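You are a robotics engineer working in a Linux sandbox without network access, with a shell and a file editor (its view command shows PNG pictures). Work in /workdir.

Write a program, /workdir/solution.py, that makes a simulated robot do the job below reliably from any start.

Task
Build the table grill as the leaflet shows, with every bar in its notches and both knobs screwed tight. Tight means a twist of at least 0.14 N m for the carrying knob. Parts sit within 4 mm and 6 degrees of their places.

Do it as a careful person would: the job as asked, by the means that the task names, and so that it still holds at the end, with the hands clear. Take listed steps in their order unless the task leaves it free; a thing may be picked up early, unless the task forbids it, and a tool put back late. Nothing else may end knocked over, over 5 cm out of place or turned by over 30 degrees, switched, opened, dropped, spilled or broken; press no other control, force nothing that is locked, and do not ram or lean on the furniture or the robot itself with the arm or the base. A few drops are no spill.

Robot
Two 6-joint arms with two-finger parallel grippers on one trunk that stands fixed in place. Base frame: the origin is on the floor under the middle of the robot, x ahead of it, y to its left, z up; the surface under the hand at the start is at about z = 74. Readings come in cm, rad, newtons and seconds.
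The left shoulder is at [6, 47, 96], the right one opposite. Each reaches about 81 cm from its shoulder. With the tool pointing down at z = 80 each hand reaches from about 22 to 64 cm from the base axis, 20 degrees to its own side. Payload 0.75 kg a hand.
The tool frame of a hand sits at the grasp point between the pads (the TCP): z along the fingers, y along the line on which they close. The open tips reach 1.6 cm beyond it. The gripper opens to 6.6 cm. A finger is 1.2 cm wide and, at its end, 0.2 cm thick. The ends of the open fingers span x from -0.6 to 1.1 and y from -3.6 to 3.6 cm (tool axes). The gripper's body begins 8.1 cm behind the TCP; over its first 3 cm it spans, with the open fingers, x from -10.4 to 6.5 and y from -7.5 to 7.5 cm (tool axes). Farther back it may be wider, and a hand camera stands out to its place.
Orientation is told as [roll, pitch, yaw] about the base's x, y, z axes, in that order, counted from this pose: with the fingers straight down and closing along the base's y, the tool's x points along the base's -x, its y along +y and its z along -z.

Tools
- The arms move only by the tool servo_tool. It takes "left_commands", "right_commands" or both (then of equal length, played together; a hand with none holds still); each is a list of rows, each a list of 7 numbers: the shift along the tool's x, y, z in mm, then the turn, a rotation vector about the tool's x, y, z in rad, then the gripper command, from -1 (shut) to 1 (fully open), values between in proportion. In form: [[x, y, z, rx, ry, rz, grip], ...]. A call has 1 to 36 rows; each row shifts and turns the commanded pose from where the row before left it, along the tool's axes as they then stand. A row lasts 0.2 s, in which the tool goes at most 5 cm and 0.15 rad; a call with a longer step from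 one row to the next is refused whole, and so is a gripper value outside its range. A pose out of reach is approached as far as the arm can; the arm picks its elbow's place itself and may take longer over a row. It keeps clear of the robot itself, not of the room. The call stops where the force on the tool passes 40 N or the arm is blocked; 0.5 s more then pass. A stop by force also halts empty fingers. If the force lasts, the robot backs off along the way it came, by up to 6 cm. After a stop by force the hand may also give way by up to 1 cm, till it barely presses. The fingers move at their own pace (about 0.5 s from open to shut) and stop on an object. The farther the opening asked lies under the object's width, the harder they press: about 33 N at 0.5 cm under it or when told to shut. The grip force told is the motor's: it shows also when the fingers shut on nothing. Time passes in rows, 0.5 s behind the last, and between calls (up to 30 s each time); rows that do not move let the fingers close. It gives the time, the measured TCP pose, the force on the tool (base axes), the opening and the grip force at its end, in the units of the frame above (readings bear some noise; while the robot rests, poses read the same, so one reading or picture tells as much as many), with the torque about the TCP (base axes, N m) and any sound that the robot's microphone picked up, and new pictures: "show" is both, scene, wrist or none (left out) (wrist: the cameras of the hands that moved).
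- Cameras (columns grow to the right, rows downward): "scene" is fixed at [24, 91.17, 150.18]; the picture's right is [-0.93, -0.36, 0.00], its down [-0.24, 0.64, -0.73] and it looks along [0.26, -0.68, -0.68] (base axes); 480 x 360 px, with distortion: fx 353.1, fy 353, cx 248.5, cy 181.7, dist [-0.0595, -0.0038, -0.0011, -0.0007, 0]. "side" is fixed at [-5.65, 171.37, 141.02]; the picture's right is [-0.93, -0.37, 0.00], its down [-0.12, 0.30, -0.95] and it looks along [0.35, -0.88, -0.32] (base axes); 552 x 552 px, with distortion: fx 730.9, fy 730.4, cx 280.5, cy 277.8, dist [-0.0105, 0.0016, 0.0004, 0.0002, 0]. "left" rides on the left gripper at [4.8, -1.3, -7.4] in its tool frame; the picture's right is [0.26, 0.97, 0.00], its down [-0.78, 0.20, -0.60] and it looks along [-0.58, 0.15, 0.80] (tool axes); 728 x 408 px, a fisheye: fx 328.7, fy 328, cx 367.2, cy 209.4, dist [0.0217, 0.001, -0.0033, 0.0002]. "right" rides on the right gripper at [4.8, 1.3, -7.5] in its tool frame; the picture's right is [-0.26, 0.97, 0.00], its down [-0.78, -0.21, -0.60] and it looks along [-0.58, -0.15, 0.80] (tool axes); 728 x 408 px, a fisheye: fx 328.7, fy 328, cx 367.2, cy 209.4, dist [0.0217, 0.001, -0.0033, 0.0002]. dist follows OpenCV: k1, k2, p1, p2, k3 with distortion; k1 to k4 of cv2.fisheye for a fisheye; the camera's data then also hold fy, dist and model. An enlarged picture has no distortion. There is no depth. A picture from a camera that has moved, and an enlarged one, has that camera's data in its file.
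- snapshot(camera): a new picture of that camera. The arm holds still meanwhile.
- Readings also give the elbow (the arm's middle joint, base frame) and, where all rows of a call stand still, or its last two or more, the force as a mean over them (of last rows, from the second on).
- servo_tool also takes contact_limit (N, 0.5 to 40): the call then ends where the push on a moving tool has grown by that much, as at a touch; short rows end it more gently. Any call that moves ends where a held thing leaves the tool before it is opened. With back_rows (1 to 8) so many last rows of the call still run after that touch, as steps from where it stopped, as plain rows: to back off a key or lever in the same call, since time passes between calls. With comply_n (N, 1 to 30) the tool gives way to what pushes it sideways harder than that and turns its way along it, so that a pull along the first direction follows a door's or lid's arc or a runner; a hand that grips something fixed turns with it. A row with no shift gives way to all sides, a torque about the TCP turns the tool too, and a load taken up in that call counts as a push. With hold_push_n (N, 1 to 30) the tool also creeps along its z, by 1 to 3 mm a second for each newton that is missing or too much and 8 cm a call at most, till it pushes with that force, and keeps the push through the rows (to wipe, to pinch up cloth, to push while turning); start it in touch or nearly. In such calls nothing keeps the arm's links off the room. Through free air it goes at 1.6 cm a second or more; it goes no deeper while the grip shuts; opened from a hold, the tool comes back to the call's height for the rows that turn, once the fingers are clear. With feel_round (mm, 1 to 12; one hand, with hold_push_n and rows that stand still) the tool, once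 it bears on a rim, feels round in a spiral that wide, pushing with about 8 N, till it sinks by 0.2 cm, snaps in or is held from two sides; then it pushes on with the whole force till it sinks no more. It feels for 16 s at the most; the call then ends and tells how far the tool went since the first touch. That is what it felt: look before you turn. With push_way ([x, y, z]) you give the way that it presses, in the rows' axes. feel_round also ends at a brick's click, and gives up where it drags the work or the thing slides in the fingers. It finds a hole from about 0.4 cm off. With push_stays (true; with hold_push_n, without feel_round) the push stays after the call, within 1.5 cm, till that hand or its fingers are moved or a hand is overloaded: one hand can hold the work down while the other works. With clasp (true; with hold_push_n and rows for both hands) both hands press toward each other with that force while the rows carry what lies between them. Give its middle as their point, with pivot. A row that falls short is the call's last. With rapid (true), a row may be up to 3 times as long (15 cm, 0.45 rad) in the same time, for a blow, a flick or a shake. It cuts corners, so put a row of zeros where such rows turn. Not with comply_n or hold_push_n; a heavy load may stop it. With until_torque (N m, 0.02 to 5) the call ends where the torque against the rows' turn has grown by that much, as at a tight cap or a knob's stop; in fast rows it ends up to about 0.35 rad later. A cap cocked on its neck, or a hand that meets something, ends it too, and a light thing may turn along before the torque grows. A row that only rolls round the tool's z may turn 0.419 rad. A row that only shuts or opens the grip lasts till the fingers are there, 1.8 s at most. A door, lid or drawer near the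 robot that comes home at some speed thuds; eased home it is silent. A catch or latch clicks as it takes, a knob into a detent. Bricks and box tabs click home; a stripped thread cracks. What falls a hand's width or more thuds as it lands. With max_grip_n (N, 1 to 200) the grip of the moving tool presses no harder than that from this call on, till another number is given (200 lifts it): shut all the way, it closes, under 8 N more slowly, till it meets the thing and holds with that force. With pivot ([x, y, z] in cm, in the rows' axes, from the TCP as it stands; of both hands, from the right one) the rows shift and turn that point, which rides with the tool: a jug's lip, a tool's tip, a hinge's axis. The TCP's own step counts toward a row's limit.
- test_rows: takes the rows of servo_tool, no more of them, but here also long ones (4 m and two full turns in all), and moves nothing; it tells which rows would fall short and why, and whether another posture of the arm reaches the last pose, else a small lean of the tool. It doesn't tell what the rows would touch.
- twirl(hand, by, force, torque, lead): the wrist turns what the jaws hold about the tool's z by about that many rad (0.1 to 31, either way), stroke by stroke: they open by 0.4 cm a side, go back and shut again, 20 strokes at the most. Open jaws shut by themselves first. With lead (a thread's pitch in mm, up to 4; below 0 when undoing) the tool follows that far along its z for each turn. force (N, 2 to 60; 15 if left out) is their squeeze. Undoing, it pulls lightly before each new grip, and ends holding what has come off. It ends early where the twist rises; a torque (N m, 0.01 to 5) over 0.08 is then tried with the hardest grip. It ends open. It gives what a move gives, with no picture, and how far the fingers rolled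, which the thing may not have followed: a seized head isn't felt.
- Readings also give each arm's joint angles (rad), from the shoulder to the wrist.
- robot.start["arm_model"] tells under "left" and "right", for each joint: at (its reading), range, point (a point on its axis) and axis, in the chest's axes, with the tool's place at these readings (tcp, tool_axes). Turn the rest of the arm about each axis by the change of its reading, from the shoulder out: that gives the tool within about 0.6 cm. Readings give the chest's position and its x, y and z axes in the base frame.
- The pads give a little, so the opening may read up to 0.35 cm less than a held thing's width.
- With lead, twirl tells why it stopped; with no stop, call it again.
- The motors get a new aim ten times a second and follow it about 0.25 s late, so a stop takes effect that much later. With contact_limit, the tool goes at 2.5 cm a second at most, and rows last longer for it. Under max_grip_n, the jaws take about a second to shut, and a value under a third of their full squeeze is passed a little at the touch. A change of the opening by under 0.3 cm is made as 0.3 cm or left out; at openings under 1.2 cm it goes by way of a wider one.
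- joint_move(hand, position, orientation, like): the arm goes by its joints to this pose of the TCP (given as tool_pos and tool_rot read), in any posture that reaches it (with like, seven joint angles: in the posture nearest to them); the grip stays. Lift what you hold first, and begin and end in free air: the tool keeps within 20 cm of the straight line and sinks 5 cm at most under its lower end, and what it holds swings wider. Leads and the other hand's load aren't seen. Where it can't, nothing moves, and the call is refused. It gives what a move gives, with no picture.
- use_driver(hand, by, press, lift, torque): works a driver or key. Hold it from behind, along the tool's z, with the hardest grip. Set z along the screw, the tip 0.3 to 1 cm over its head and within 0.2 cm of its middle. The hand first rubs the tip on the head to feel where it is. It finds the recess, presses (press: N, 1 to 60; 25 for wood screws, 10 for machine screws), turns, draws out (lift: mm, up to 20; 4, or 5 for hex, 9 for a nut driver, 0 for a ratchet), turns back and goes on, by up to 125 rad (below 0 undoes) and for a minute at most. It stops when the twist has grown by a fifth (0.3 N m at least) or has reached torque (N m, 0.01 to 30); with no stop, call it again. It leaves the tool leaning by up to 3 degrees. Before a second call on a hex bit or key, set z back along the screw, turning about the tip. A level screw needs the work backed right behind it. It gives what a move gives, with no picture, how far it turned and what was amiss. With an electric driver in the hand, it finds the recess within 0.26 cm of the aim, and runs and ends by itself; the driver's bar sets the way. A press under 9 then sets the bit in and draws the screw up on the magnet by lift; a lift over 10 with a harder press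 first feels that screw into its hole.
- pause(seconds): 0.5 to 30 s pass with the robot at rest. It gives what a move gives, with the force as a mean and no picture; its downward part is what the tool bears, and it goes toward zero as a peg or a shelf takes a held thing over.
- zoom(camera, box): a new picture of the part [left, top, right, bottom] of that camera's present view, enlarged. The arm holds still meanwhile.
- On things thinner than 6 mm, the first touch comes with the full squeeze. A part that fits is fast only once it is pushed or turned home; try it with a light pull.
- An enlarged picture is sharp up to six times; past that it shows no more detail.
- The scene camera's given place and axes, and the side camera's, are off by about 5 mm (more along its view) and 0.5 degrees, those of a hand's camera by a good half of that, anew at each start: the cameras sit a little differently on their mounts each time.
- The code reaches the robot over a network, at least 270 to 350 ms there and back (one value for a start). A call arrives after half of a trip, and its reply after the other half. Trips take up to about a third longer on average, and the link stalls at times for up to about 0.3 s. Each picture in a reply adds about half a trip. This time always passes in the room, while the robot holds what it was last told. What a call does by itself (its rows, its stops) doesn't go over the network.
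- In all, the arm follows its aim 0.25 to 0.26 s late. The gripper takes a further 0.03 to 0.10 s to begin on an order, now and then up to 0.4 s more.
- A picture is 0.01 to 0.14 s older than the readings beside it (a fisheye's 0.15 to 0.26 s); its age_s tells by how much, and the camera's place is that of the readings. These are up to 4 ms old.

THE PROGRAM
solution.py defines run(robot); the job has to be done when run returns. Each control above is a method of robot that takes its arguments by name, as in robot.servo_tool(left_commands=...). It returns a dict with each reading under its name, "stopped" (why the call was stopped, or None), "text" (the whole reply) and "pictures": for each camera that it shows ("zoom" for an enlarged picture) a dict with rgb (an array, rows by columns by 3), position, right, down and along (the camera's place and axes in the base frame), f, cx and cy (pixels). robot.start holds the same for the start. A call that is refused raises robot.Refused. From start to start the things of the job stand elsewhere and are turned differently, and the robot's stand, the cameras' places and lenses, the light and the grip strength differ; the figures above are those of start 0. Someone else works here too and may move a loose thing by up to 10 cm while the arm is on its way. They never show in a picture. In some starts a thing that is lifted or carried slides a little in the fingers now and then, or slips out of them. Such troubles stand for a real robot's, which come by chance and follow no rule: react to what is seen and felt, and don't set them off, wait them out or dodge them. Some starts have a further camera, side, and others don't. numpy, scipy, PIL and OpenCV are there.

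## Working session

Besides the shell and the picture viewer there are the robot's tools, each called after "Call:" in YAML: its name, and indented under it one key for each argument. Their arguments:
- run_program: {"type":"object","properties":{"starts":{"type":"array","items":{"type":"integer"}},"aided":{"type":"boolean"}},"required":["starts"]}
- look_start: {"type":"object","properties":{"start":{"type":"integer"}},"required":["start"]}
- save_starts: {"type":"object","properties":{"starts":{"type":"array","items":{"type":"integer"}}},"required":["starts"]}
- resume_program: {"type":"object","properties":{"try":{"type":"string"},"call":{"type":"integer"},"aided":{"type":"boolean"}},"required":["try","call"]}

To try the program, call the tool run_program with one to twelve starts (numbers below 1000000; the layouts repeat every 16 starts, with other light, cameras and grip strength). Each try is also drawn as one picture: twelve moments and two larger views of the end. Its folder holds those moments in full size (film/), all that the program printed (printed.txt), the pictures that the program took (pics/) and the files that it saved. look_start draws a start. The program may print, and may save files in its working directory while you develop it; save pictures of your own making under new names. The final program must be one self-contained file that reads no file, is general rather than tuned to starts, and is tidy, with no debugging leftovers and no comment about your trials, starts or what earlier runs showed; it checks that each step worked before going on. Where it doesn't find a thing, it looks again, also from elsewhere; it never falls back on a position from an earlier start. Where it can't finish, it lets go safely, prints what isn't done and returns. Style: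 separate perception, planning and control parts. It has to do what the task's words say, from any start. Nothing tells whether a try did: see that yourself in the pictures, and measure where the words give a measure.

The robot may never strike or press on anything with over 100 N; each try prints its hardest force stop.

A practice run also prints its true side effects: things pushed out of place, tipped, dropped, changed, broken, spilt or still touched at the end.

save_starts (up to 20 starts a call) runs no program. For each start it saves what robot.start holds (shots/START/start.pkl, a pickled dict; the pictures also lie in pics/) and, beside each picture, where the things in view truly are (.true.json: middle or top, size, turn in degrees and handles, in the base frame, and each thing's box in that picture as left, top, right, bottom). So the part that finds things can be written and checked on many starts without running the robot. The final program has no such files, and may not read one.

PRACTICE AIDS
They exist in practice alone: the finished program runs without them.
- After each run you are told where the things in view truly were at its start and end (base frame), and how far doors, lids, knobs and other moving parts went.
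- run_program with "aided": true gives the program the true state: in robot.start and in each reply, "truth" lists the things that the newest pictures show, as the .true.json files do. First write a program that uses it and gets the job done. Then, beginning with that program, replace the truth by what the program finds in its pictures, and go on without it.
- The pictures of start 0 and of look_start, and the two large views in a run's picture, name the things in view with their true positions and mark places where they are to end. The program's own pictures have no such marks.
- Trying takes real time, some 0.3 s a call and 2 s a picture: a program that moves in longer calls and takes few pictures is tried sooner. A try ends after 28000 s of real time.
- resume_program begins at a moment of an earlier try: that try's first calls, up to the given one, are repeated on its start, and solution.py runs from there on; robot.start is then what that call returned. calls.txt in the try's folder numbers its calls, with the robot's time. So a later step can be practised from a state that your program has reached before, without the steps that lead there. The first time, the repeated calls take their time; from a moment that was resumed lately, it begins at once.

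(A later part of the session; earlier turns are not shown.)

View /workdir/runs/021_start32/film.png

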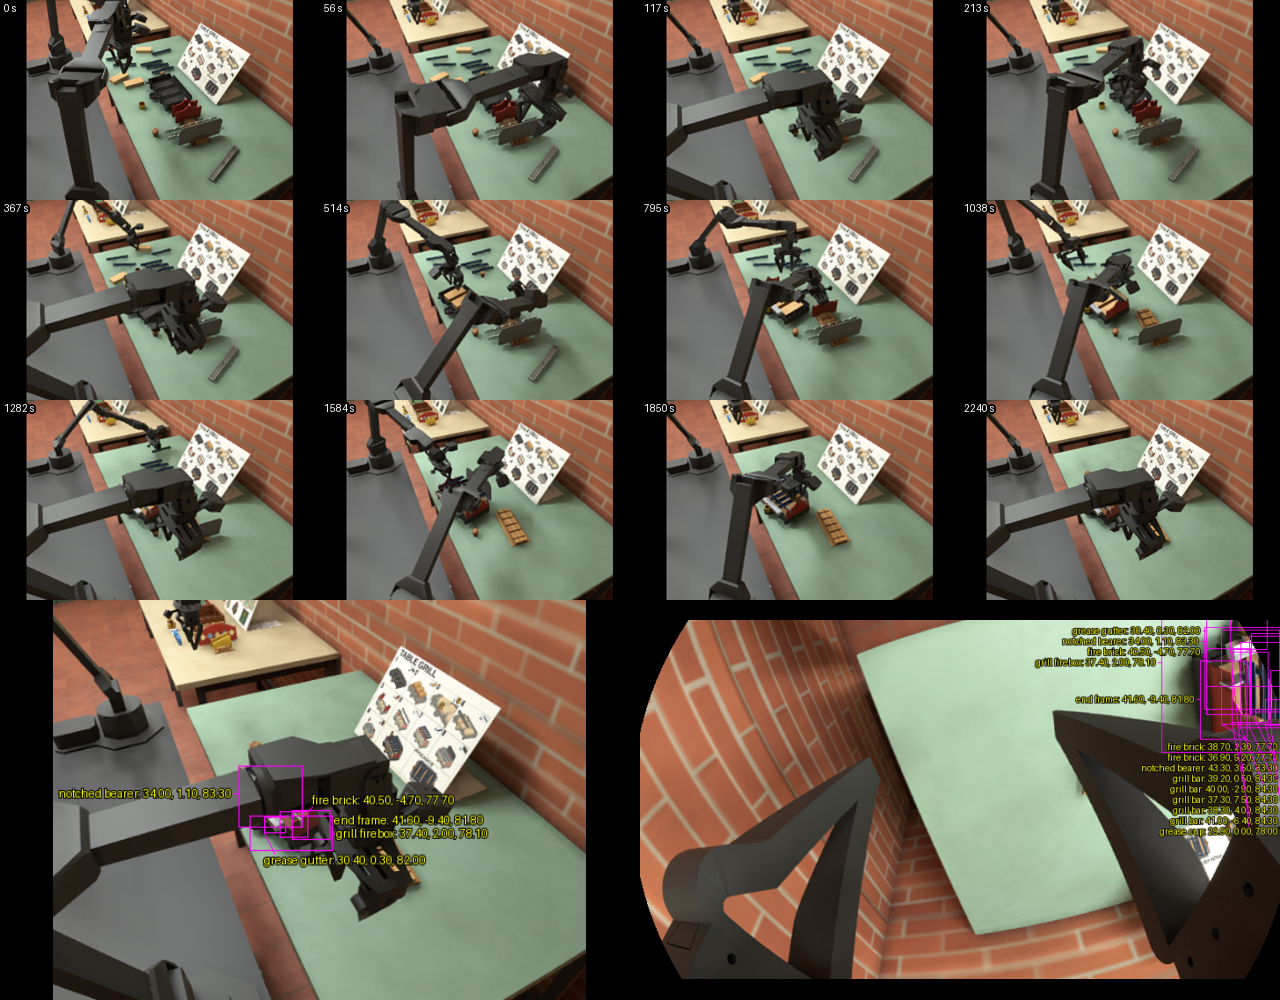

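```bash
cd /workdir/dev; wc -l src/*.py; cat src/80_job.py
```

```text
   252 src/10_geometry.py
   250 src/20_models.py
   269 src/30_measure.py
   224 src/40_detect.py
    90 src/45_gauge.py
   116 src/50_paths.py
    67 src/55_views.py
   230 src/60_plan.py
   123 src/62_drag.py
   222 src/70_control.py
   447 src/80_job.py
  2290 total


# ======================================================================================
# The job
# ======================================================================================

# Where the left camera stands and looks in the survey; the right one's are mirrored.
SURVEY = [((28, 48, 112), (45, 56)), ((40, 42, 112), (60, 50)), ((25, 32, 112), (38, 36)),
          ((40, 24, 112), (60, 28)), ((25, 16, 112), (36, 17)), ((27, 4, 114), (45, 0))]
# Views of the firebox for the calibration: azimuth from the shoulder, elevation, distance and roll.
ROUND_TRIP = [(0.7, 1.0, 30, -0.8), (0, 1.2, 32, 0.9), (-0.7, 0.9, 30, 0), (0, 0.75, 30, -1.2), (0.3, 1.1, 26, 1.6)]
PARKING = {side: joints_for(side, pose(FINGERS_DOWN, (30, shoulder[1], 106))) for side, shoulder in SHOULDERS.items()}
# How far a part goes down from where it first meets its seat.
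DEPTH = {"brick": 0.6, "cup": 1.0, "gutter": 1.0, "frame": 2.6, "bearer": 1.8, "bar": 1.1, "back plate": 2.2, "knob": 0.6}
# Where a part is aimed in the tries at seating it, counted from its seat along the firebox's axes.
PROBES = [(0, 0), (0, 0), (0.1, 0.1), (-0.1, -0.1), (0.1, -0.1), (-0.1, 0.1), (0, 0)]
# The wrist turns a knob from -STROKE to STROKE.  The torque of a tight knob, in N m, allows for the wrist's friction.
STROKE, TIGHT = 2.85, 0.27
# How many troubles in a row end the job.
PATIENCE = 5


class Job:
    def __init__(self, robot):
        self.control = Control(robot)
        self.arms = self.control.arms
        self.bench = Bench([], None)
        self.gauge = Gauge(self.bench)
        self.plan, self.site, self.fallen = None, None, set()

    # ---- Moving about ------------------------------------------------------------------

    def obstacles(self, arm):
        other = self.control.other(arm)
        return Obstacles(self.bench.but(arm.held, other.held), other.rig.balls(other.q))

    def make_room(self, arm, postures):
        """Sends the other arm aside if it is in the way of these postures."""
        other = self.control.other(arm)
        if ball_gaps(np.concatenate([arm.rig.balls(q) for q in postures]), other.rig.balls(other.q)).min() < 3.0:
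            self.go(other, PARKING[other.side])

    def go(self, arm, q):
        """Takes an arm through free air to a posture."""
        if sweep(arm.q, q) < 0.3:
            return
        other = self.control.other(arm)
        way = route(arm.rig, arm.q, q, self.obstacles(arm))
        if way is None and other.held is None and sweep(other.q, PARKING[other.side]) > 3:
            aside = route(other.rig, other.q, PARKING[other.side], self.obstacles(other))
            if aside:
                self.control.follow({other.side: filled(aside)})
                way = route(arm.rig, arm.q, q, self.obstacles(arm))
        if way is None:
            raise Trouble(f"the {arm.side} arm finds no free way")
        self.control.follow({arm.side: filled(way)}, 3.0 if arm.held else 4.0)

    def open_wide(self, arm):
        if arm.opening < WIDE_OPEN:
            self.control.set_fingers({arm.side: WIDE_OPEN})

    def look(self, arm, eye, target, roll=0.0):
        """A view from the eye at the target, or None where the arm cannot get there."""
        obstacles = self.obstacles(arm)
        postures = [q for q in aimed(arm.side, arm.calibration.mount, np.array(eye, float), np.array(target, float))
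                    if tool_pose(arm.side, q)[2, 3] > TABLE + 15 and obstacles.clearance(arm_balls(arm.side, q, WIDE_OPEN)) > 2]
        if not postures:
            return None
        self.go(arm, min(postures, key=lambda q: abs(wrap(q[5] - q[0] - roll)) + 0.3 * abs(q[3])))
        self.open_wide(arm)
        return self.control.picture(arm)

    def overview(self, arm, shift=(0, 0, 0)):
        """Views of the arm's half of the table."""
        other, mirror = self.control.other(arm), (1, np.sign(SHOULDERS[arm.side][1]), 1)
        self.go(other, PARKING[other.side])
        views = [self.look(arm, np.add(eye, shift) * mirror, np.multiply((x, y, TABLE), mirror)) for eye, (x, y) in SURVEY]
        return [view for view in views if view]

    def look_round(self, arm, target, stations):
        """Yields views of a point from several sides."""
        (x, y, _), sign = SHOULDERS[arm.side] - target, np.sign(SHOULDERS[arm.side][1])
        for azimuth, elevation, distance, roll in stations:
            view = self.look(arm, target + distance * bearing(math.atan2(y, x) + sign * azimuth, elevation), target, sign * roll)
            if view:
                yield view

    # ---- Finding everything ------------------------------------------------------------

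    def survey(self):
        """Looks over the table, calibrates both arms on the firebox, and charts the things."""
        views, sightings = [], []
        calibrations = {side: arm.calibration for side, arm in self.arms.items()}
        for arm in self.arms.values():
            new = self.overview(arm)
            arm.calibration.measure_mount(new[:4])
            chart = Chart([arm.calibration.place(view) for view in new][-3:], np.full((len(MAP_X), len(MAP_Y)), 9.0))
            guesses = chart.candidates("firebox", UPRIGHT, 3)
            seen = sight_firebox(new[-1], [T for score, T in guesses if score > 0.8 * guesses[0][0]], 1.2)
            sightings.append((new[-1], seen))
            T = calibrate(calibrations, agreeing(sightings))
            for view in self.look_round(arm, T[:3, 3] + 3 * UP, ROUND_TRIP):
                new.append(view)
                sightings.append((view, sight_firebox(view, [T], 0.8)))
                T = calibrate(calibrations, agreeing(sightings))
            views += new
        self.bench.things = [Thing("firebox", T)]
        self.take_stock([calibrations[view.side].place(view) for view in views])

    def take_stock(self, views):
        """Charts all things; while a part is missing, looks again from other places."""
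        for shift in ((5, 4, -3), (-2, -5, -6), None):
            chart = Chart(views)
            self.bench.things, self.bench.table = chart.take_stock(self.bench.things, self.fallen), chart.table
            if shift is None or not any(chart.missing(kind) for kind, _ in STEPS):
                return
            views = views + [view for arm in self.arms.values() for view in self.overview(arm, shift)]

    def locate(self, arm, thing):
        """Measures a thing in the arm's present view."""
        lean, tip = (0.05, 0.03) if thing.carrier is self.bench.firebox else (0.03 if thing.carrier else 0.006, 0.006)
        level = pose(thing.T[:3, :3].T @ about(2, yaw_of(thing.T)), thing.shape.centre)
        free = freedom([0.4, 0.4, 0.25], [lean, tip, 0.3 / max(thing.shape.radius, 5.0)], level)
        seen = fit(thing.shape, thing.T, free, [self.control.picture(arm)], self.bench.but(thing), 3)
        if seen.share < 0.35:
            raise Trouble(f"the {thing.kind} is not where it was")
        self.bench.move(thing, seen.T)

    # ---- Taking and leaving ------------------------------------------------------------

    def reach_for(self, arm, thing, grip, width):
        """Measures a thing from close by and sets the open fingers round it."""
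        T = thing.T @ grip
        self.make_room(arm, [joints_for(arm.side, shifted(T, up * UP)) for up in (0, 10)])
        self.go(arm, lookout(arm.side, T, self.obstacles(arm)))
        self.open_wide(arm)
        self.locate(arm, thing)
        T = thing.T @ grip
        self.control.set_fingers({arm.side: width + PLAY_TO_TAKE})
        self.go(arm, joints_for(arm.side, shifted(T, 4 * UP)))
        self.control.aim(arm, shifted(T, 2.4 * UP), 0.2)
        self.control.lower(arm, shifted(T, 2.4 * UP), 2.4, 1.2)
        if np.linalg.norm((arm.T - T)[:3, 3]) > 0.55:
            raise Trouble(f"the fingers do not get round the {thing.kind}")

    def take(self, arm, part, grip):
        self.reach_for(arm, part, grip, PINCHES[part.kind][0])
        hold = inv(arm.T) @ part.T
        self.control.set_fingers({arm.side: 0.0})
        if not arm.grips(part.kind):
            raise Trouble(f"the fingers missed the {part.kind}")
        rise = 2.5 + (DEPTH[part.kind] if part.carrier is self.bench.firebox else 1.4 if part.carrier else 0.0)
        arm.held, arm.hold = part, twist(untwist(hold @ grip) * [1, 0, 1, 0, 1, 0]) @ inv(grip)
        part.carrier = part.seat = None
        self.control.slide(arm, shifted(arm.T, rise * UP))

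    def let_go(self, arm, part):
        T, arm.held = arm.T, None
        self.control.set_fingers({arm.side: PINCHES[part.kind][0] + PLAY_TO_LEAVE})
        self.control.slide(arm, shifted(T, 4 * UP))

    def put_down(self, arm, goal):
        part, T = arm.held, goal @ inv(arm.hold)
        self.make_room(arm, [joints_for(arm.side, shifted(T, up * UP)) for up in (0, 8)])
        self.go(arm, joints_for(arm.side, shifted(T, 4 * UP)))
        self.control.aim(arm, shifted(T, 2.2 * UP), 0.18)
        self.control.lower(arm, shifted(T, 2.2 * UP), 2.6, 1.3)
        self.let_go(arm, part)
        part.T = laid_down(part.T, UPRIGHT)

    # ---- Seating -----------------------------------------------------------------------

    def post_watcher(self, arm, part, postures):
        """Brings the other arm to where it sees the part that this one holds, clear of these postures."""
        watcher = self.control.other(arm)
        obstacles = Obstacles(self.bench.things, np.concatenate([arm.rig.balls(q) for q in postures + [arm.q]]))
        self.go(watcher, best_viewpoint(watcher, arm, part, self.bench, obstacles))
        self.open_wide(watcher)

    def pictures(self, arm, part):
        """Views of a part by the grill from the arm beside it and, enlarged, from the other one."""
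        watcher = self.control.other(arm)
        return self.control.picture(arm), self.control.picture(watcher, window(watcher, part))

    def measure_held(self, arm, seat):
        """Measures the held part against the grill; returns where its seat truly is."""
        part = arm.held
        for slack in (1.0, 3.0):
            views = self.pictures(arm, part)
            seen = self.gauge.measure(part, hold_freedom(arm.hold, slack), *views)
            if seen.share:
                part.T, arm.hold, goal = seen.T, inv(arm.T) @ seen.T, self.bench.firebox.T @ seat
                return pose(goal[:3, :3], self.gauge.stud(part, views)) if part.kind == "knob" else goal
        raise Trouble(f"the {part.kind} is not seen in the hand")

    def seat(self, arm, seat, turn):
        """Lowers the held part into its seat, guided by both cameras."""
        part, goal = arm.held, self.bench.firebox.T @ seat
        depth, rest, tolerance = DEPTH[part.kind], THREAD * (part.kind == "knob"), 0.06 if part.kind == "knob" else 0.1

        def tool_at(x, y, z):
            T = shifted(goal, rest * UP + self.bench.firebox.T[:3, :3] @ (x, y, z)) @ turn @ inv(arm.hold)
            if joint_room(joints_for(arm.side, T)) < -0.2:
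                raise Trouble(f"the {part.kind} has turned too far in the fingers")
            return T

        postures = [joints_for(arm.side, tool_at(0, 0, z)) for z in (0, depth + 2.0)]
        self.make_room(arm, postures)
        self.go(arm, joints_for(arm.side, tool_at(0, 1.2 * (part.kind == "back plate"), depth + 2.0)))
        self.post_watcher(arm, part, postures)
        goal = self.measure_held(arm, seat)
        for x, y in PROBES:
            self.control.slide(arm, tool_at(0, 0, depth + 1.6))
            self.control.descend(arm, tool_at(0, 0, depth + 0.7))
            goal = self.measure_held(arm, seat)
            self.control.aim(arm, tool_at(x, y, depth + 0.4), tolerance)
            self.control.lower(arm, tool_at(x, y, depth + 0.4), depth + 0.6)
            goal = self.measure_held(arm, seat)
            if seated(part, goal):
                return
        raise Trouble(f"the {part.kind} does not go into its seat")

    def confirm(self, arm, part):
        """Checks that a part which has been let go sits in its seat."""
        seen = self.gauge.measure(part, freedom(0.15, 0.02, pose(None, part.shape.centre)), *self.pictures(arm, part))
        part.T = seen.T
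        if not (seen.share and seated(part, self.bench.firebox.T @ part.seat)):
            part.seat = None
            raise Trouble(f"the {part.kind} did not stay in its seat")

    def deliver(self, plan):
        """Brings the held part to its goal."""
        arm, part = self.arms[plan.side], plan.part
        if plan.seat is None:
            self.put_down(arm, plan.goal @ plan.turn)
        else:
            self.seat(arm, plan.seat, plan.turn)
            self.let_go(arm, part)
            part.carrier, part.seat = self.bench.firebox, plan.seat
            self.confirm(arm, part)
        self.plan = None

    def carry_out(self, plan):
        self.plan = plan
        self.take(self.arms[plan.side], plan.part, plan.grip)
        self.deliver(plan)

    # ---- Screwing ----------------------------------------------------------------------

    def wind_back(self, arm, knob, height):
        """Turns the open hand back, measuring the knob from round about, and sets it on the knob's axis."""
        self.control.set_fingers({arm.side: PINCHES["knob"][0] + PLAY_TO_TAKE})
        views = []
        for angle in (0.7 * STROKE, 0.0, -STROKE):
            self.control.roll(arm, angle)
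            views.append(self.control.picture(arm))
        seen = fit(knob.shape, knob.T, freedom(0.15, 0.01), views, self.bench.but(knob))
        if seen.share > 0.2:
            knob.T = seen.T
        q = joints_for(arm.side, pose(FINGERS_DOWN, knob.T[:3, 3] + height * UP))
        T = tool_pose(arm.side, np.r_[q[:5], arm.q[5]])
        if np.linalg.norm((arm.T - T)[:3, 3] * [1, 1, 0.3]) > 0.13:
            self.control.aim(arm, T, 0.07)
        self.control.relax([arm])

    def screw(self, knob):
        """Runs a knob down its thread in a light grip, which slips at the end, and tightens it in a firm one."""
        side, grip = self.bench.grip_to_turn(knob)
        arm, q = self.arms[side], joints_for(side, knob.T @ grip)
        self.make_room(arm, [np.r_[q[:5], angle] for angle in np.linspace(-STROKE, STROKE, 12)])
        self.reach_for(arm, knob, grip, PINCHES["knob"][0])
        self.control.relax([arm])
        for stroke in range(13):
            self.wind_back(arm, knob, grip[2, 3])
            if (knob.T - self.bench.firebox.T @ knob.seat)[2, 3] < 0.3:
                self.control.set_fingers({side: 0.0})
                knob.tight = arm.grips("knob") and self.control.twist_tight(arm, TIGHT)
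                if knob.tight:
                    self.let_go(arm, knob)
                    return
            self.control.set_fingers({side: 0.0}, max(7.0, 2.0 * stroke - 7.0))
            if not arm.grips("knob"):
                raise Trouble("the fingers missed the knob")
            self.control.roll(arm, STROKE)
        raise Trouble("the knob does not get tight")

    # ---- Bringing the firebox within reach -----------------------------------------------

    def drag(self, drag):
        firebox, grips, arms = self.bench.firebox, grips_of("firebox"), list(self.arms.values())
        for arm in arms:
            self.reach_for(arm, firebox, grips.poses[drag.rows[arm.side], 0], grips.width[drag.rows[arm.side]])
            if np.linalg.norm((firebox.T - drag.path[0])[:2, 3]) > 1.0:
                raise Trouble("the firebox has been moved")
        self.control.set_fingers({side: 0.0 for side in self.arms})
        holds = {arm.side: inv(drag.path[0]) @ arm.T for arm in arms}
        path = drag.path
        for _ in range(4):
            self.control.follow({side: [joints_for(side, T @ hold) for T in path] for side, hold in holds.items()}, 0.8, 0.0)
            now = pose_between(*[[apply(T, FINGERTIP) for T in tools] for tools in (holds.values(), [arm.T for arm in arms])])
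            self.bench.move(firebox, now)
            lag = drag.path[-1] @ inv(now)
            if np.linalg.norm(apply(lag @ now, firebox.shape.corners) - apply(now, firebox.shape.corners), axis=1).max() < 0.5:
                break
            path = [now, lag @ path[-1]]
        self.control.relax(arms)
        self.control.set_fingers({side: grips.width[row] + PLAY_TO_TAKE for side, row in drag.rows.items()})
        self.control.follow({arm.side: [arm.q, joints_for(arm.side, shifted(arm.T, 4 * UP))] for arm in arms}, 1.0)
        self.go(arms[0], lookout(arms[0].side, now @ holds[arms[0].side], self.obstacles(arms[0])))
        self.open_wide(arms[0])
        self.locate(arms[0], firebox)

    def run_errands(self, path):
        for _ in range(8):
            errand = next_errand(self.bench, path)
            if errand is None:
                return
            self.carry_out(errand)

    def bring_firebox(self):
        """Drags the firebox to where the arms reach its seats, unless it stands there already."""
        if self.site is not None and np.abs(self.bench.firebox.T - self.site)[:2, 3].max() < 1.5:
            return
        for _ in range(3):
            drag = plan_drag(self.bench)
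            if drag is None:
                break
            self.run_errands(drag.path)
            self.drag(drag)
        self.run_errands(self.bench.firebox.T[None])
        self.site = self.bench.firebox.T

    # ---- The leaflet's steps, and what to do after trouble -----------------------------------

    def assemble(self):
        for kind, seats in STEPS:
            for _ in range(4 * len(seats) + 2):
                if kind == "knob" and self.bench.slack_knobs():
                    self.screw(self.bench.slack_knobs()[0])
                elif self.bench.vacant(kind):
                    self.carry_out(self.bench.next_transfer(kind, seats))
                else:
                    break
            else:
                raise Trouble(f"a {kind} does not get to its place")

    def inspect(self):
        """Looks the grill over from both sides and forgets the parts that are out of their seats; returns the views."""
        views = []
        for arm in self.arms.values():
            other = self.control.other(arm)
            self.go(other, PARKING[other.side])
            views += self.look_round(arm, self.bench.firebox.T[:3, 3] + 8 * UP, ROUND_TRIP[:3])
        for part in self.gauge.displaced(views):
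            self.forget(part)
        return views

    def forget(self, part):
        self.bench.things = self.bench.but(part)
        self.fallen.add(part.kind)

    def withdraw(self):
        """Opens the hands that hold nothing, and lifts both hands clear of what is near."""
        self.control.relax(self.arms.values())
        for arm in self.arms.values():
            if arm.held and not arm.grips(arm.held.kind):
                self.forget(arm.held)
                arm.held = None
            if arm.held is None and arm.opening < WIDE_OPEN and (arm.opening == 0 or arm.opening < arm.gap - 0.1):
                self.control.set_fingers({arm.side: max(arm.gap + PLAY_TO_TAKE, 2.0)})
            if self.obstacles(arm).clearance(arm.rig.balls(arm.q)) < 2.5:
                self.control.slide(arm, shifted(arm.T, 5 * UP))

    def find_firebox(self, views):
        chart = Chart(views, self.bench.table)
        chart.find_carrier("firebox", self.bench.things)
        self.bench.move(self.bench.firebox, chart.known[0].T)

    def recover(self):
        """Finds out how things stand.  A part that is still held gets one more try before it is put back."""
        self.withdraw()
        plan, views = self.plan, []
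        if plan:
            arm, spot = self.arms[plan.side], plan.part.middle
            plan.setbacks += 1
            grips_of(plan.part.kind).cost[plan.row] += 0.4
            if arm.held and plan.setbacks == 1:
                free = self.control.other(arm)
                self.find_firebox(self.overview(free)[-3:] + list(self.look_round(free, self.bench.firebox.middle, ROUND_TRIP[:3])))
                return
            if arm.held:
                self.put_down(arm, plan.origin)
            self.plan = None
            self.forget(plan.part)
            self.go(self.control.other(arm), PARKING[self.control.other(arm).side])
            views += self.look_round(arm, spot, ROUND_TRIP[:3])
        views += [view for arm in self.arms.values() for view in self.overview(arm)]
        if self.bench.progress():
            self.find_firebox(views)
            views += self.inspect()
        self.take_stock(views)

    def build(self):
        """Works on after each trouble, until the grill is done or too many come without any progress."""
        troubles, progress = 0, 0
        while troubles < PATIENCE:
            try:
                if self.bench.table is None:
                    self.survey()
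                elif troubles:
                    self.recover()
                if self.plan:
                    self.deliver(self.plan)
                self.bring_firebox()
                self.assemble()
                self.inspect()
                if not self.bench.undone():
                    return
                raise Trouble("a part is out of its seat")
            except (Trouble, np.linalg.LinAlgError) as trouble:
                print(f"Trouble: {trouble}.")
                troubles = 1 if self.bench.progress() > progress else troubles + 1
                progress = max(progress, self.bench.progress())

    def finish(self):
        """Lets go and takes the hands clear."""
        for _ in range(3):
            try:
                self.withdraw()
                for arm in self.arms.values():
                    if arm.held:
                        self.put_down(arm, self.plan.origin)
                    self.go(arm, PARKING[arm.side])
                return
            except Trouble as trouble:
                print(f"Trouble: {trouble}.")


def run(robot):
    work(Job(robot))


def work(job):
    job.build()
    job.finish()
    undone = job.bench.undone()
    print("Not done: " + ", ".join(undone) + "." if undone else "The grill is built.")
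```

```bash
cd /workdir/dev; cat src/70_control.py
```

```text
# ======================================================================================
# Control
# ======================================================================================

class Arm:
    """One arm: its readings, its command, and what it holds.

    The joints are soft and stick: each stays put until its command leads it by a dead band.  The
    command is therefore sent that much ahead, with a bias that is learnt from every move.
    """
    BAND = np.array([0.0018, 0.0048, 0.0022, 0.002, 0.0026, 0.0016])
    BAND_PER_TORQUE = np.array([0.0, 0.0019, 0.0012, 0.0, 0.0, 0.0])
    SAG_PER_TORQUE = np.array([0.0, -0.0012, -0.0006, 0.0, 0.0, 0.0])
    RUN_UP = np.array([0.004, 0.012, 0.012, 0.006, 0.008, 0.006])
    WRIST_STIFFNESS = 15.0

    def __init__(self, side, start):
        self.side = side
        self.note(start)
        picture = start["pictures"][side]
        camera = pose(nearest_rotation(np.c_[picture["right"], picture["down"], picture["along"]]), picture["position"])
        self.calibration = Calibration(side, inv(tool_pose(side, self.read)) @ camera)
        self.focal, self.picture_size = picture["f"], np.array(picture["rgb"].shape[1::-1])
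        self.command, self.way, self.bias = self.read.copy(), np.zeros(6), np.zeros(6)
        self.opening = WIDE_OPEN
        self.held, self.hold = None, None

    def note(self, reply):
        R = Rotation.from_euler("xyz", reply[self.side + "_tool_rot"]).as_matrix() @ FINGERS_DOWN
        self.read = joints_for(self.side, pose(R, reply[self.side + "_tool_pos"]))
        self.gap = max(0.0, reply[self.side + "_finger_gap"])
        self.torque = -float(R[:, 2] @ reply[self.side + "_ft_torque"])

    @property
    def q(self):
        return self.read + self.calibration.offsets(self.read)

    @property
    def T(self):
        return tool_pose(self.side, self.q)

    @property
    def rig(self):
        if self.held is None:
            return Rig(self.side, self.gap)
        points = self.held.shape.points
        return Rig(self.side, self.gap, apply(self.hold, points[::1 + len(points) // 120]))

    def grips(self, kind):
        """Whether the shut fingers stand as far apart as such a part is wide."""
        width = PINCHES[kind][0]
        return max(width - 0.45, width / 2) < self.gap < width + 0.3

    def band(self, read):
        return self.BAND + self.BAND_PER_TORQUE * np.abs(gravity_torques(self.side, read))

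    def rest(self, read):
        """The command that would hold the joints at a reading if they had no friction."""
        return read + self.bias + self.SAG_PER_TORQUE * gravity_torques(self.side, read)

    def lead(self, postures):
        """The commands that take the joints through these postures, and the way each slides last."""
        commands, command, way, at = [], self.command, self.way, self.read
        for q in postures:
            goal = q - self.calibration.offsets(q)
            moves = np.abs(goal - at) > np.where((goal - at) * way > 0, 0.0002, 0.0015)
            way, at = np.where(moves, np.sign(goal - at), way), np.where(moves, goal, at)
            command = np.where(moves, self.rest(goal) + way * self.band(goal), command)
            commands.append(command)
        return commands, way

    def learn(self, before, gain):
        """After a free move from the reading before: the joints that slid show their bias."""
        surplus = self.command - self.rest(self.read) - self.way * self.band(self.read)
        slid = np.abs(self.read - before) > 0.003
        self.bias += gain * surplus * (slid | (self.way * surplus > 0))


def paced(paths, speed):
    """Resamples the arms' paths, which have equally many postures, into rows that ease in and out."""
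    lengths = 0
    for side, path in paths.items():
        poses = [tool_pose(side, q) for q in path]
        steps = [untwist(inv(A) @ B) for A, B in zip(poses, poses[1:])]
        lengths = np.maximum(lengths, [max(np.linalg.norm(d[:3]), 32 * np.linalg.norm(d[3:]), 20 * np.abs(b - a).max())
                                       for d, a, b in zip(steps, path, path[1:])])
    covered = np.r_[0, np.cumsum(lengths + 1e-9)]
    pace = np.ones(1)
    while speed * pace.sum() < covered[-1]:
        ramp = np.arange(len(pace) + 1)
        pace = np.minimum(1, np.minimum(0.35 * (ramp + 1), 0.12 * 2.0 ** ramp[::-1]))
    marks = np.cumsum(pace) / pace.sum() * covered[-1]
    return {side: np.stack([np.interp(marks, covered, joint) for joint in np.transpose(path)], 1)
            for side, path in paths.items()}


class Control:
    """Moves the arms and takes the pictures."""

    def __init__(self, robot):
        self.robot = robot
        self.arms = {side: Arm(side, robot.start) for side in SHOULDERS}

    def other(self, arm):
        return self.arms["left" if arm.side == "right" else "right"]

    def call(self, tool, **arguments):
        """Uses one of the robot's tools and notes the readings."""
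        try:
            reply = getattr(self.robot, tool)(**arguments)
        except self.robot.Refused as refusal:
            raise Trouble(f"the robot refused a call: {refusal}") from refusal
        for arm in self.arms.values() if tool == "servo_tool" else ():
            arm.note(reply)
            if arm.held:
                arm.held.T = arm.T @ arm.hold
        return reply

    def send(self, commands, **options):
        """Plays the arms' joint commands as rows; returns why the robot stopped, or None."""
        arms = [self.arms[side] for side in commands]
        rows, before = [], [arm.command for arm in arms]
        for after in zip(*commands.values()):
            for parts in itertools.count(1 + int(np.abs(np.subtract(after, before)).max() / 0.41)):
                poses = [[tool_pose(arm.side, a + t * (b - a)) for t in np.linspace(0, 1, parts + 1)]
                         for arm, a, b in zip(arms, before, after)]
                steps = np.array([[untwist(inv(A) @ B) for A, B in zip(way, way[1:])] for way in poses]).round(9)
                shift, turn = (np.linalg.norm(half, axis=-1).max() for half in np.split(steps, 2, -1))
                if not steps[..., :5].any() or (shift < 4.9 and turn < 0.147):
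                    break
            rows += list(steps.transpose(1, 0, 2) * [10, 10, 10, 1, 1, 1])
            before = after
        for first in range(0, len(rows), 36):
            lists = {arm.side + "_commands": [row[i].tolist() + [2 * arm.opening / WIDE_OPEN - 1] for row in rows[first:first + 36]]
                     for i, arm in enumerate(arms)}
            stopped = self.call("servo_tool", **lists, **options)["stopped"]
            if stopped:
                for arm in arms:
                    arm.command, arm.way = arm.read.copy(), np.zeros(6)
                return stopped
        for arm, command in zip(arms, before):
            arm.command = command
        return None

    def follow(self, paths, speed=4.0, gain=0.5):
        """Moves the arms along their paths at this many cm a row, and learns from it with this gain."""
        commands, before = {}, {side: self.arms[side].read for side in paths}
        for side, postures in paced(paths, speed).items():
            arm = self.arms[side]
            commands[side], arm.way = arm.lead(postures)
            commands[side].append(commands[side][-1])
        stopped = self.send(commands)
        if stopped:
            raise Trouble(f"the arm was stopped: {stopped}")
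        for side in paths:
            self.arms[side].learn(before[side], gain)

    def slide(self, arm, T, speed=1.0, gain=0.5):
        """Moves the tool straight to a pose."""
        self.follow({arm.side: straight(arm.side, arm.T, T)}, speed, gain)

    def descend(self, arm, T, gain=0.7):
        """Comes down on a pose in free air, after a run-up that sets every joint sliding one way."""
        q = joints_for(arm.side, T)
        step = q - joints_for(arm.side, shifted(T, UP))
        start = q - np.copysign(np.maximum(np.abs(step), arm.RUN_UP), step + 0.001)
        self.follow({arm.side: [arm.q, start]}, 1.5, 0.0)
        self.follow({arm.side: [start, q]}, 0.6, gain)

    def aim(self, arm, T, tolerance):
        """Comes down on a pose again and again, until the tool stands that near to its plumb line."""
        for attempt in range(8):
            self.descend(arm, T, 0.4 if attempt else 0.6)
            if np.linalg.norm((arm.T - T)[:3, 3] * [1, 1, 0.25]) < tolerance * (1 + 0.08 * attempt):
                return

    def lower(self, arm, T, depth, stage=0.8):
        """Goes on straight down from a pose, stage by stage, unless something holds the tool up."""
        poses = [shifted(T, -drop * UP) for drop in np.linspace(0, depth, 1 + math.ceil(depth / stage))]
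        for A, B in zip(poses, poses[1:]):
            self.follow({arm.side: straight(arm.side, A, B)}, 0.6, 0.0)
            if arm.T[2, 3] > B[2, 3] + 0.55:
                return

    def relax(self, arms):
        """Takes the push out of the arms' commands."""
        for arm in arms:
            arm.way = np.zeros(6)
        self.send({arm.side: [arm.rest(arm.read)] * 2 for arm in arms})

    def roll(self, arm, angle):
        """Commands the wrist alone to an angle."""
        arm.way = arm.way * [1, 1, 1, 1, 1, 0]
        stopped = self.send({arm.side: [np.r_[arm.command[:5], angle]] * 2})
        if stopped:
            raise Trouble(f"the wrist was stopped: {stopped}")

    def twist_tight(self, arm, torque):
        """Twists what the fingers hold, a little at a time; returns whether it stands up to this torque."""
        felt = [0.0]
        while len(felt) < 30 and (len(felt) < 4 or max(felt[-2:]) > 0.3 * torque):
            self.roll(arm, arm.command[5] + max(0.003, (1.3 * torque - felt[-1]) / arm.WRIST_STIFFNESS))
            felt.append(arm.torque)
            if min(felt[-2:]) > torque:
                return True
        return np.mean(felt[-5:]) > 0.75 * torque

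    def set_fingers(self, openings, force=200):
        for side, opening in openings.items():
            self.arms[side].opening = min(WIDE_OPEN, max(0.0, opening))
        self.send({side: [self.arms[side].command] * 2 for side in openings}, max_grip_n=force)

    def picture(self, arm, window=None):
        """A view from the arm's camera, enlarged where a window of its picture is given."""
        if window is None:
            picture = self.call("snapshot", camera=arm.side)["pictures"][arm.side]
        else:
            picture = self.call("zoom", camera=arm.side, box=[int(edge) for edge in window])["pictures"]["zoom"]
        other = self.other(arm)
        return arm.calibration.place(View(picture, arm.side, arm.read, arm.gap, arm_balls(other.side, other.q, other.gap)))
```

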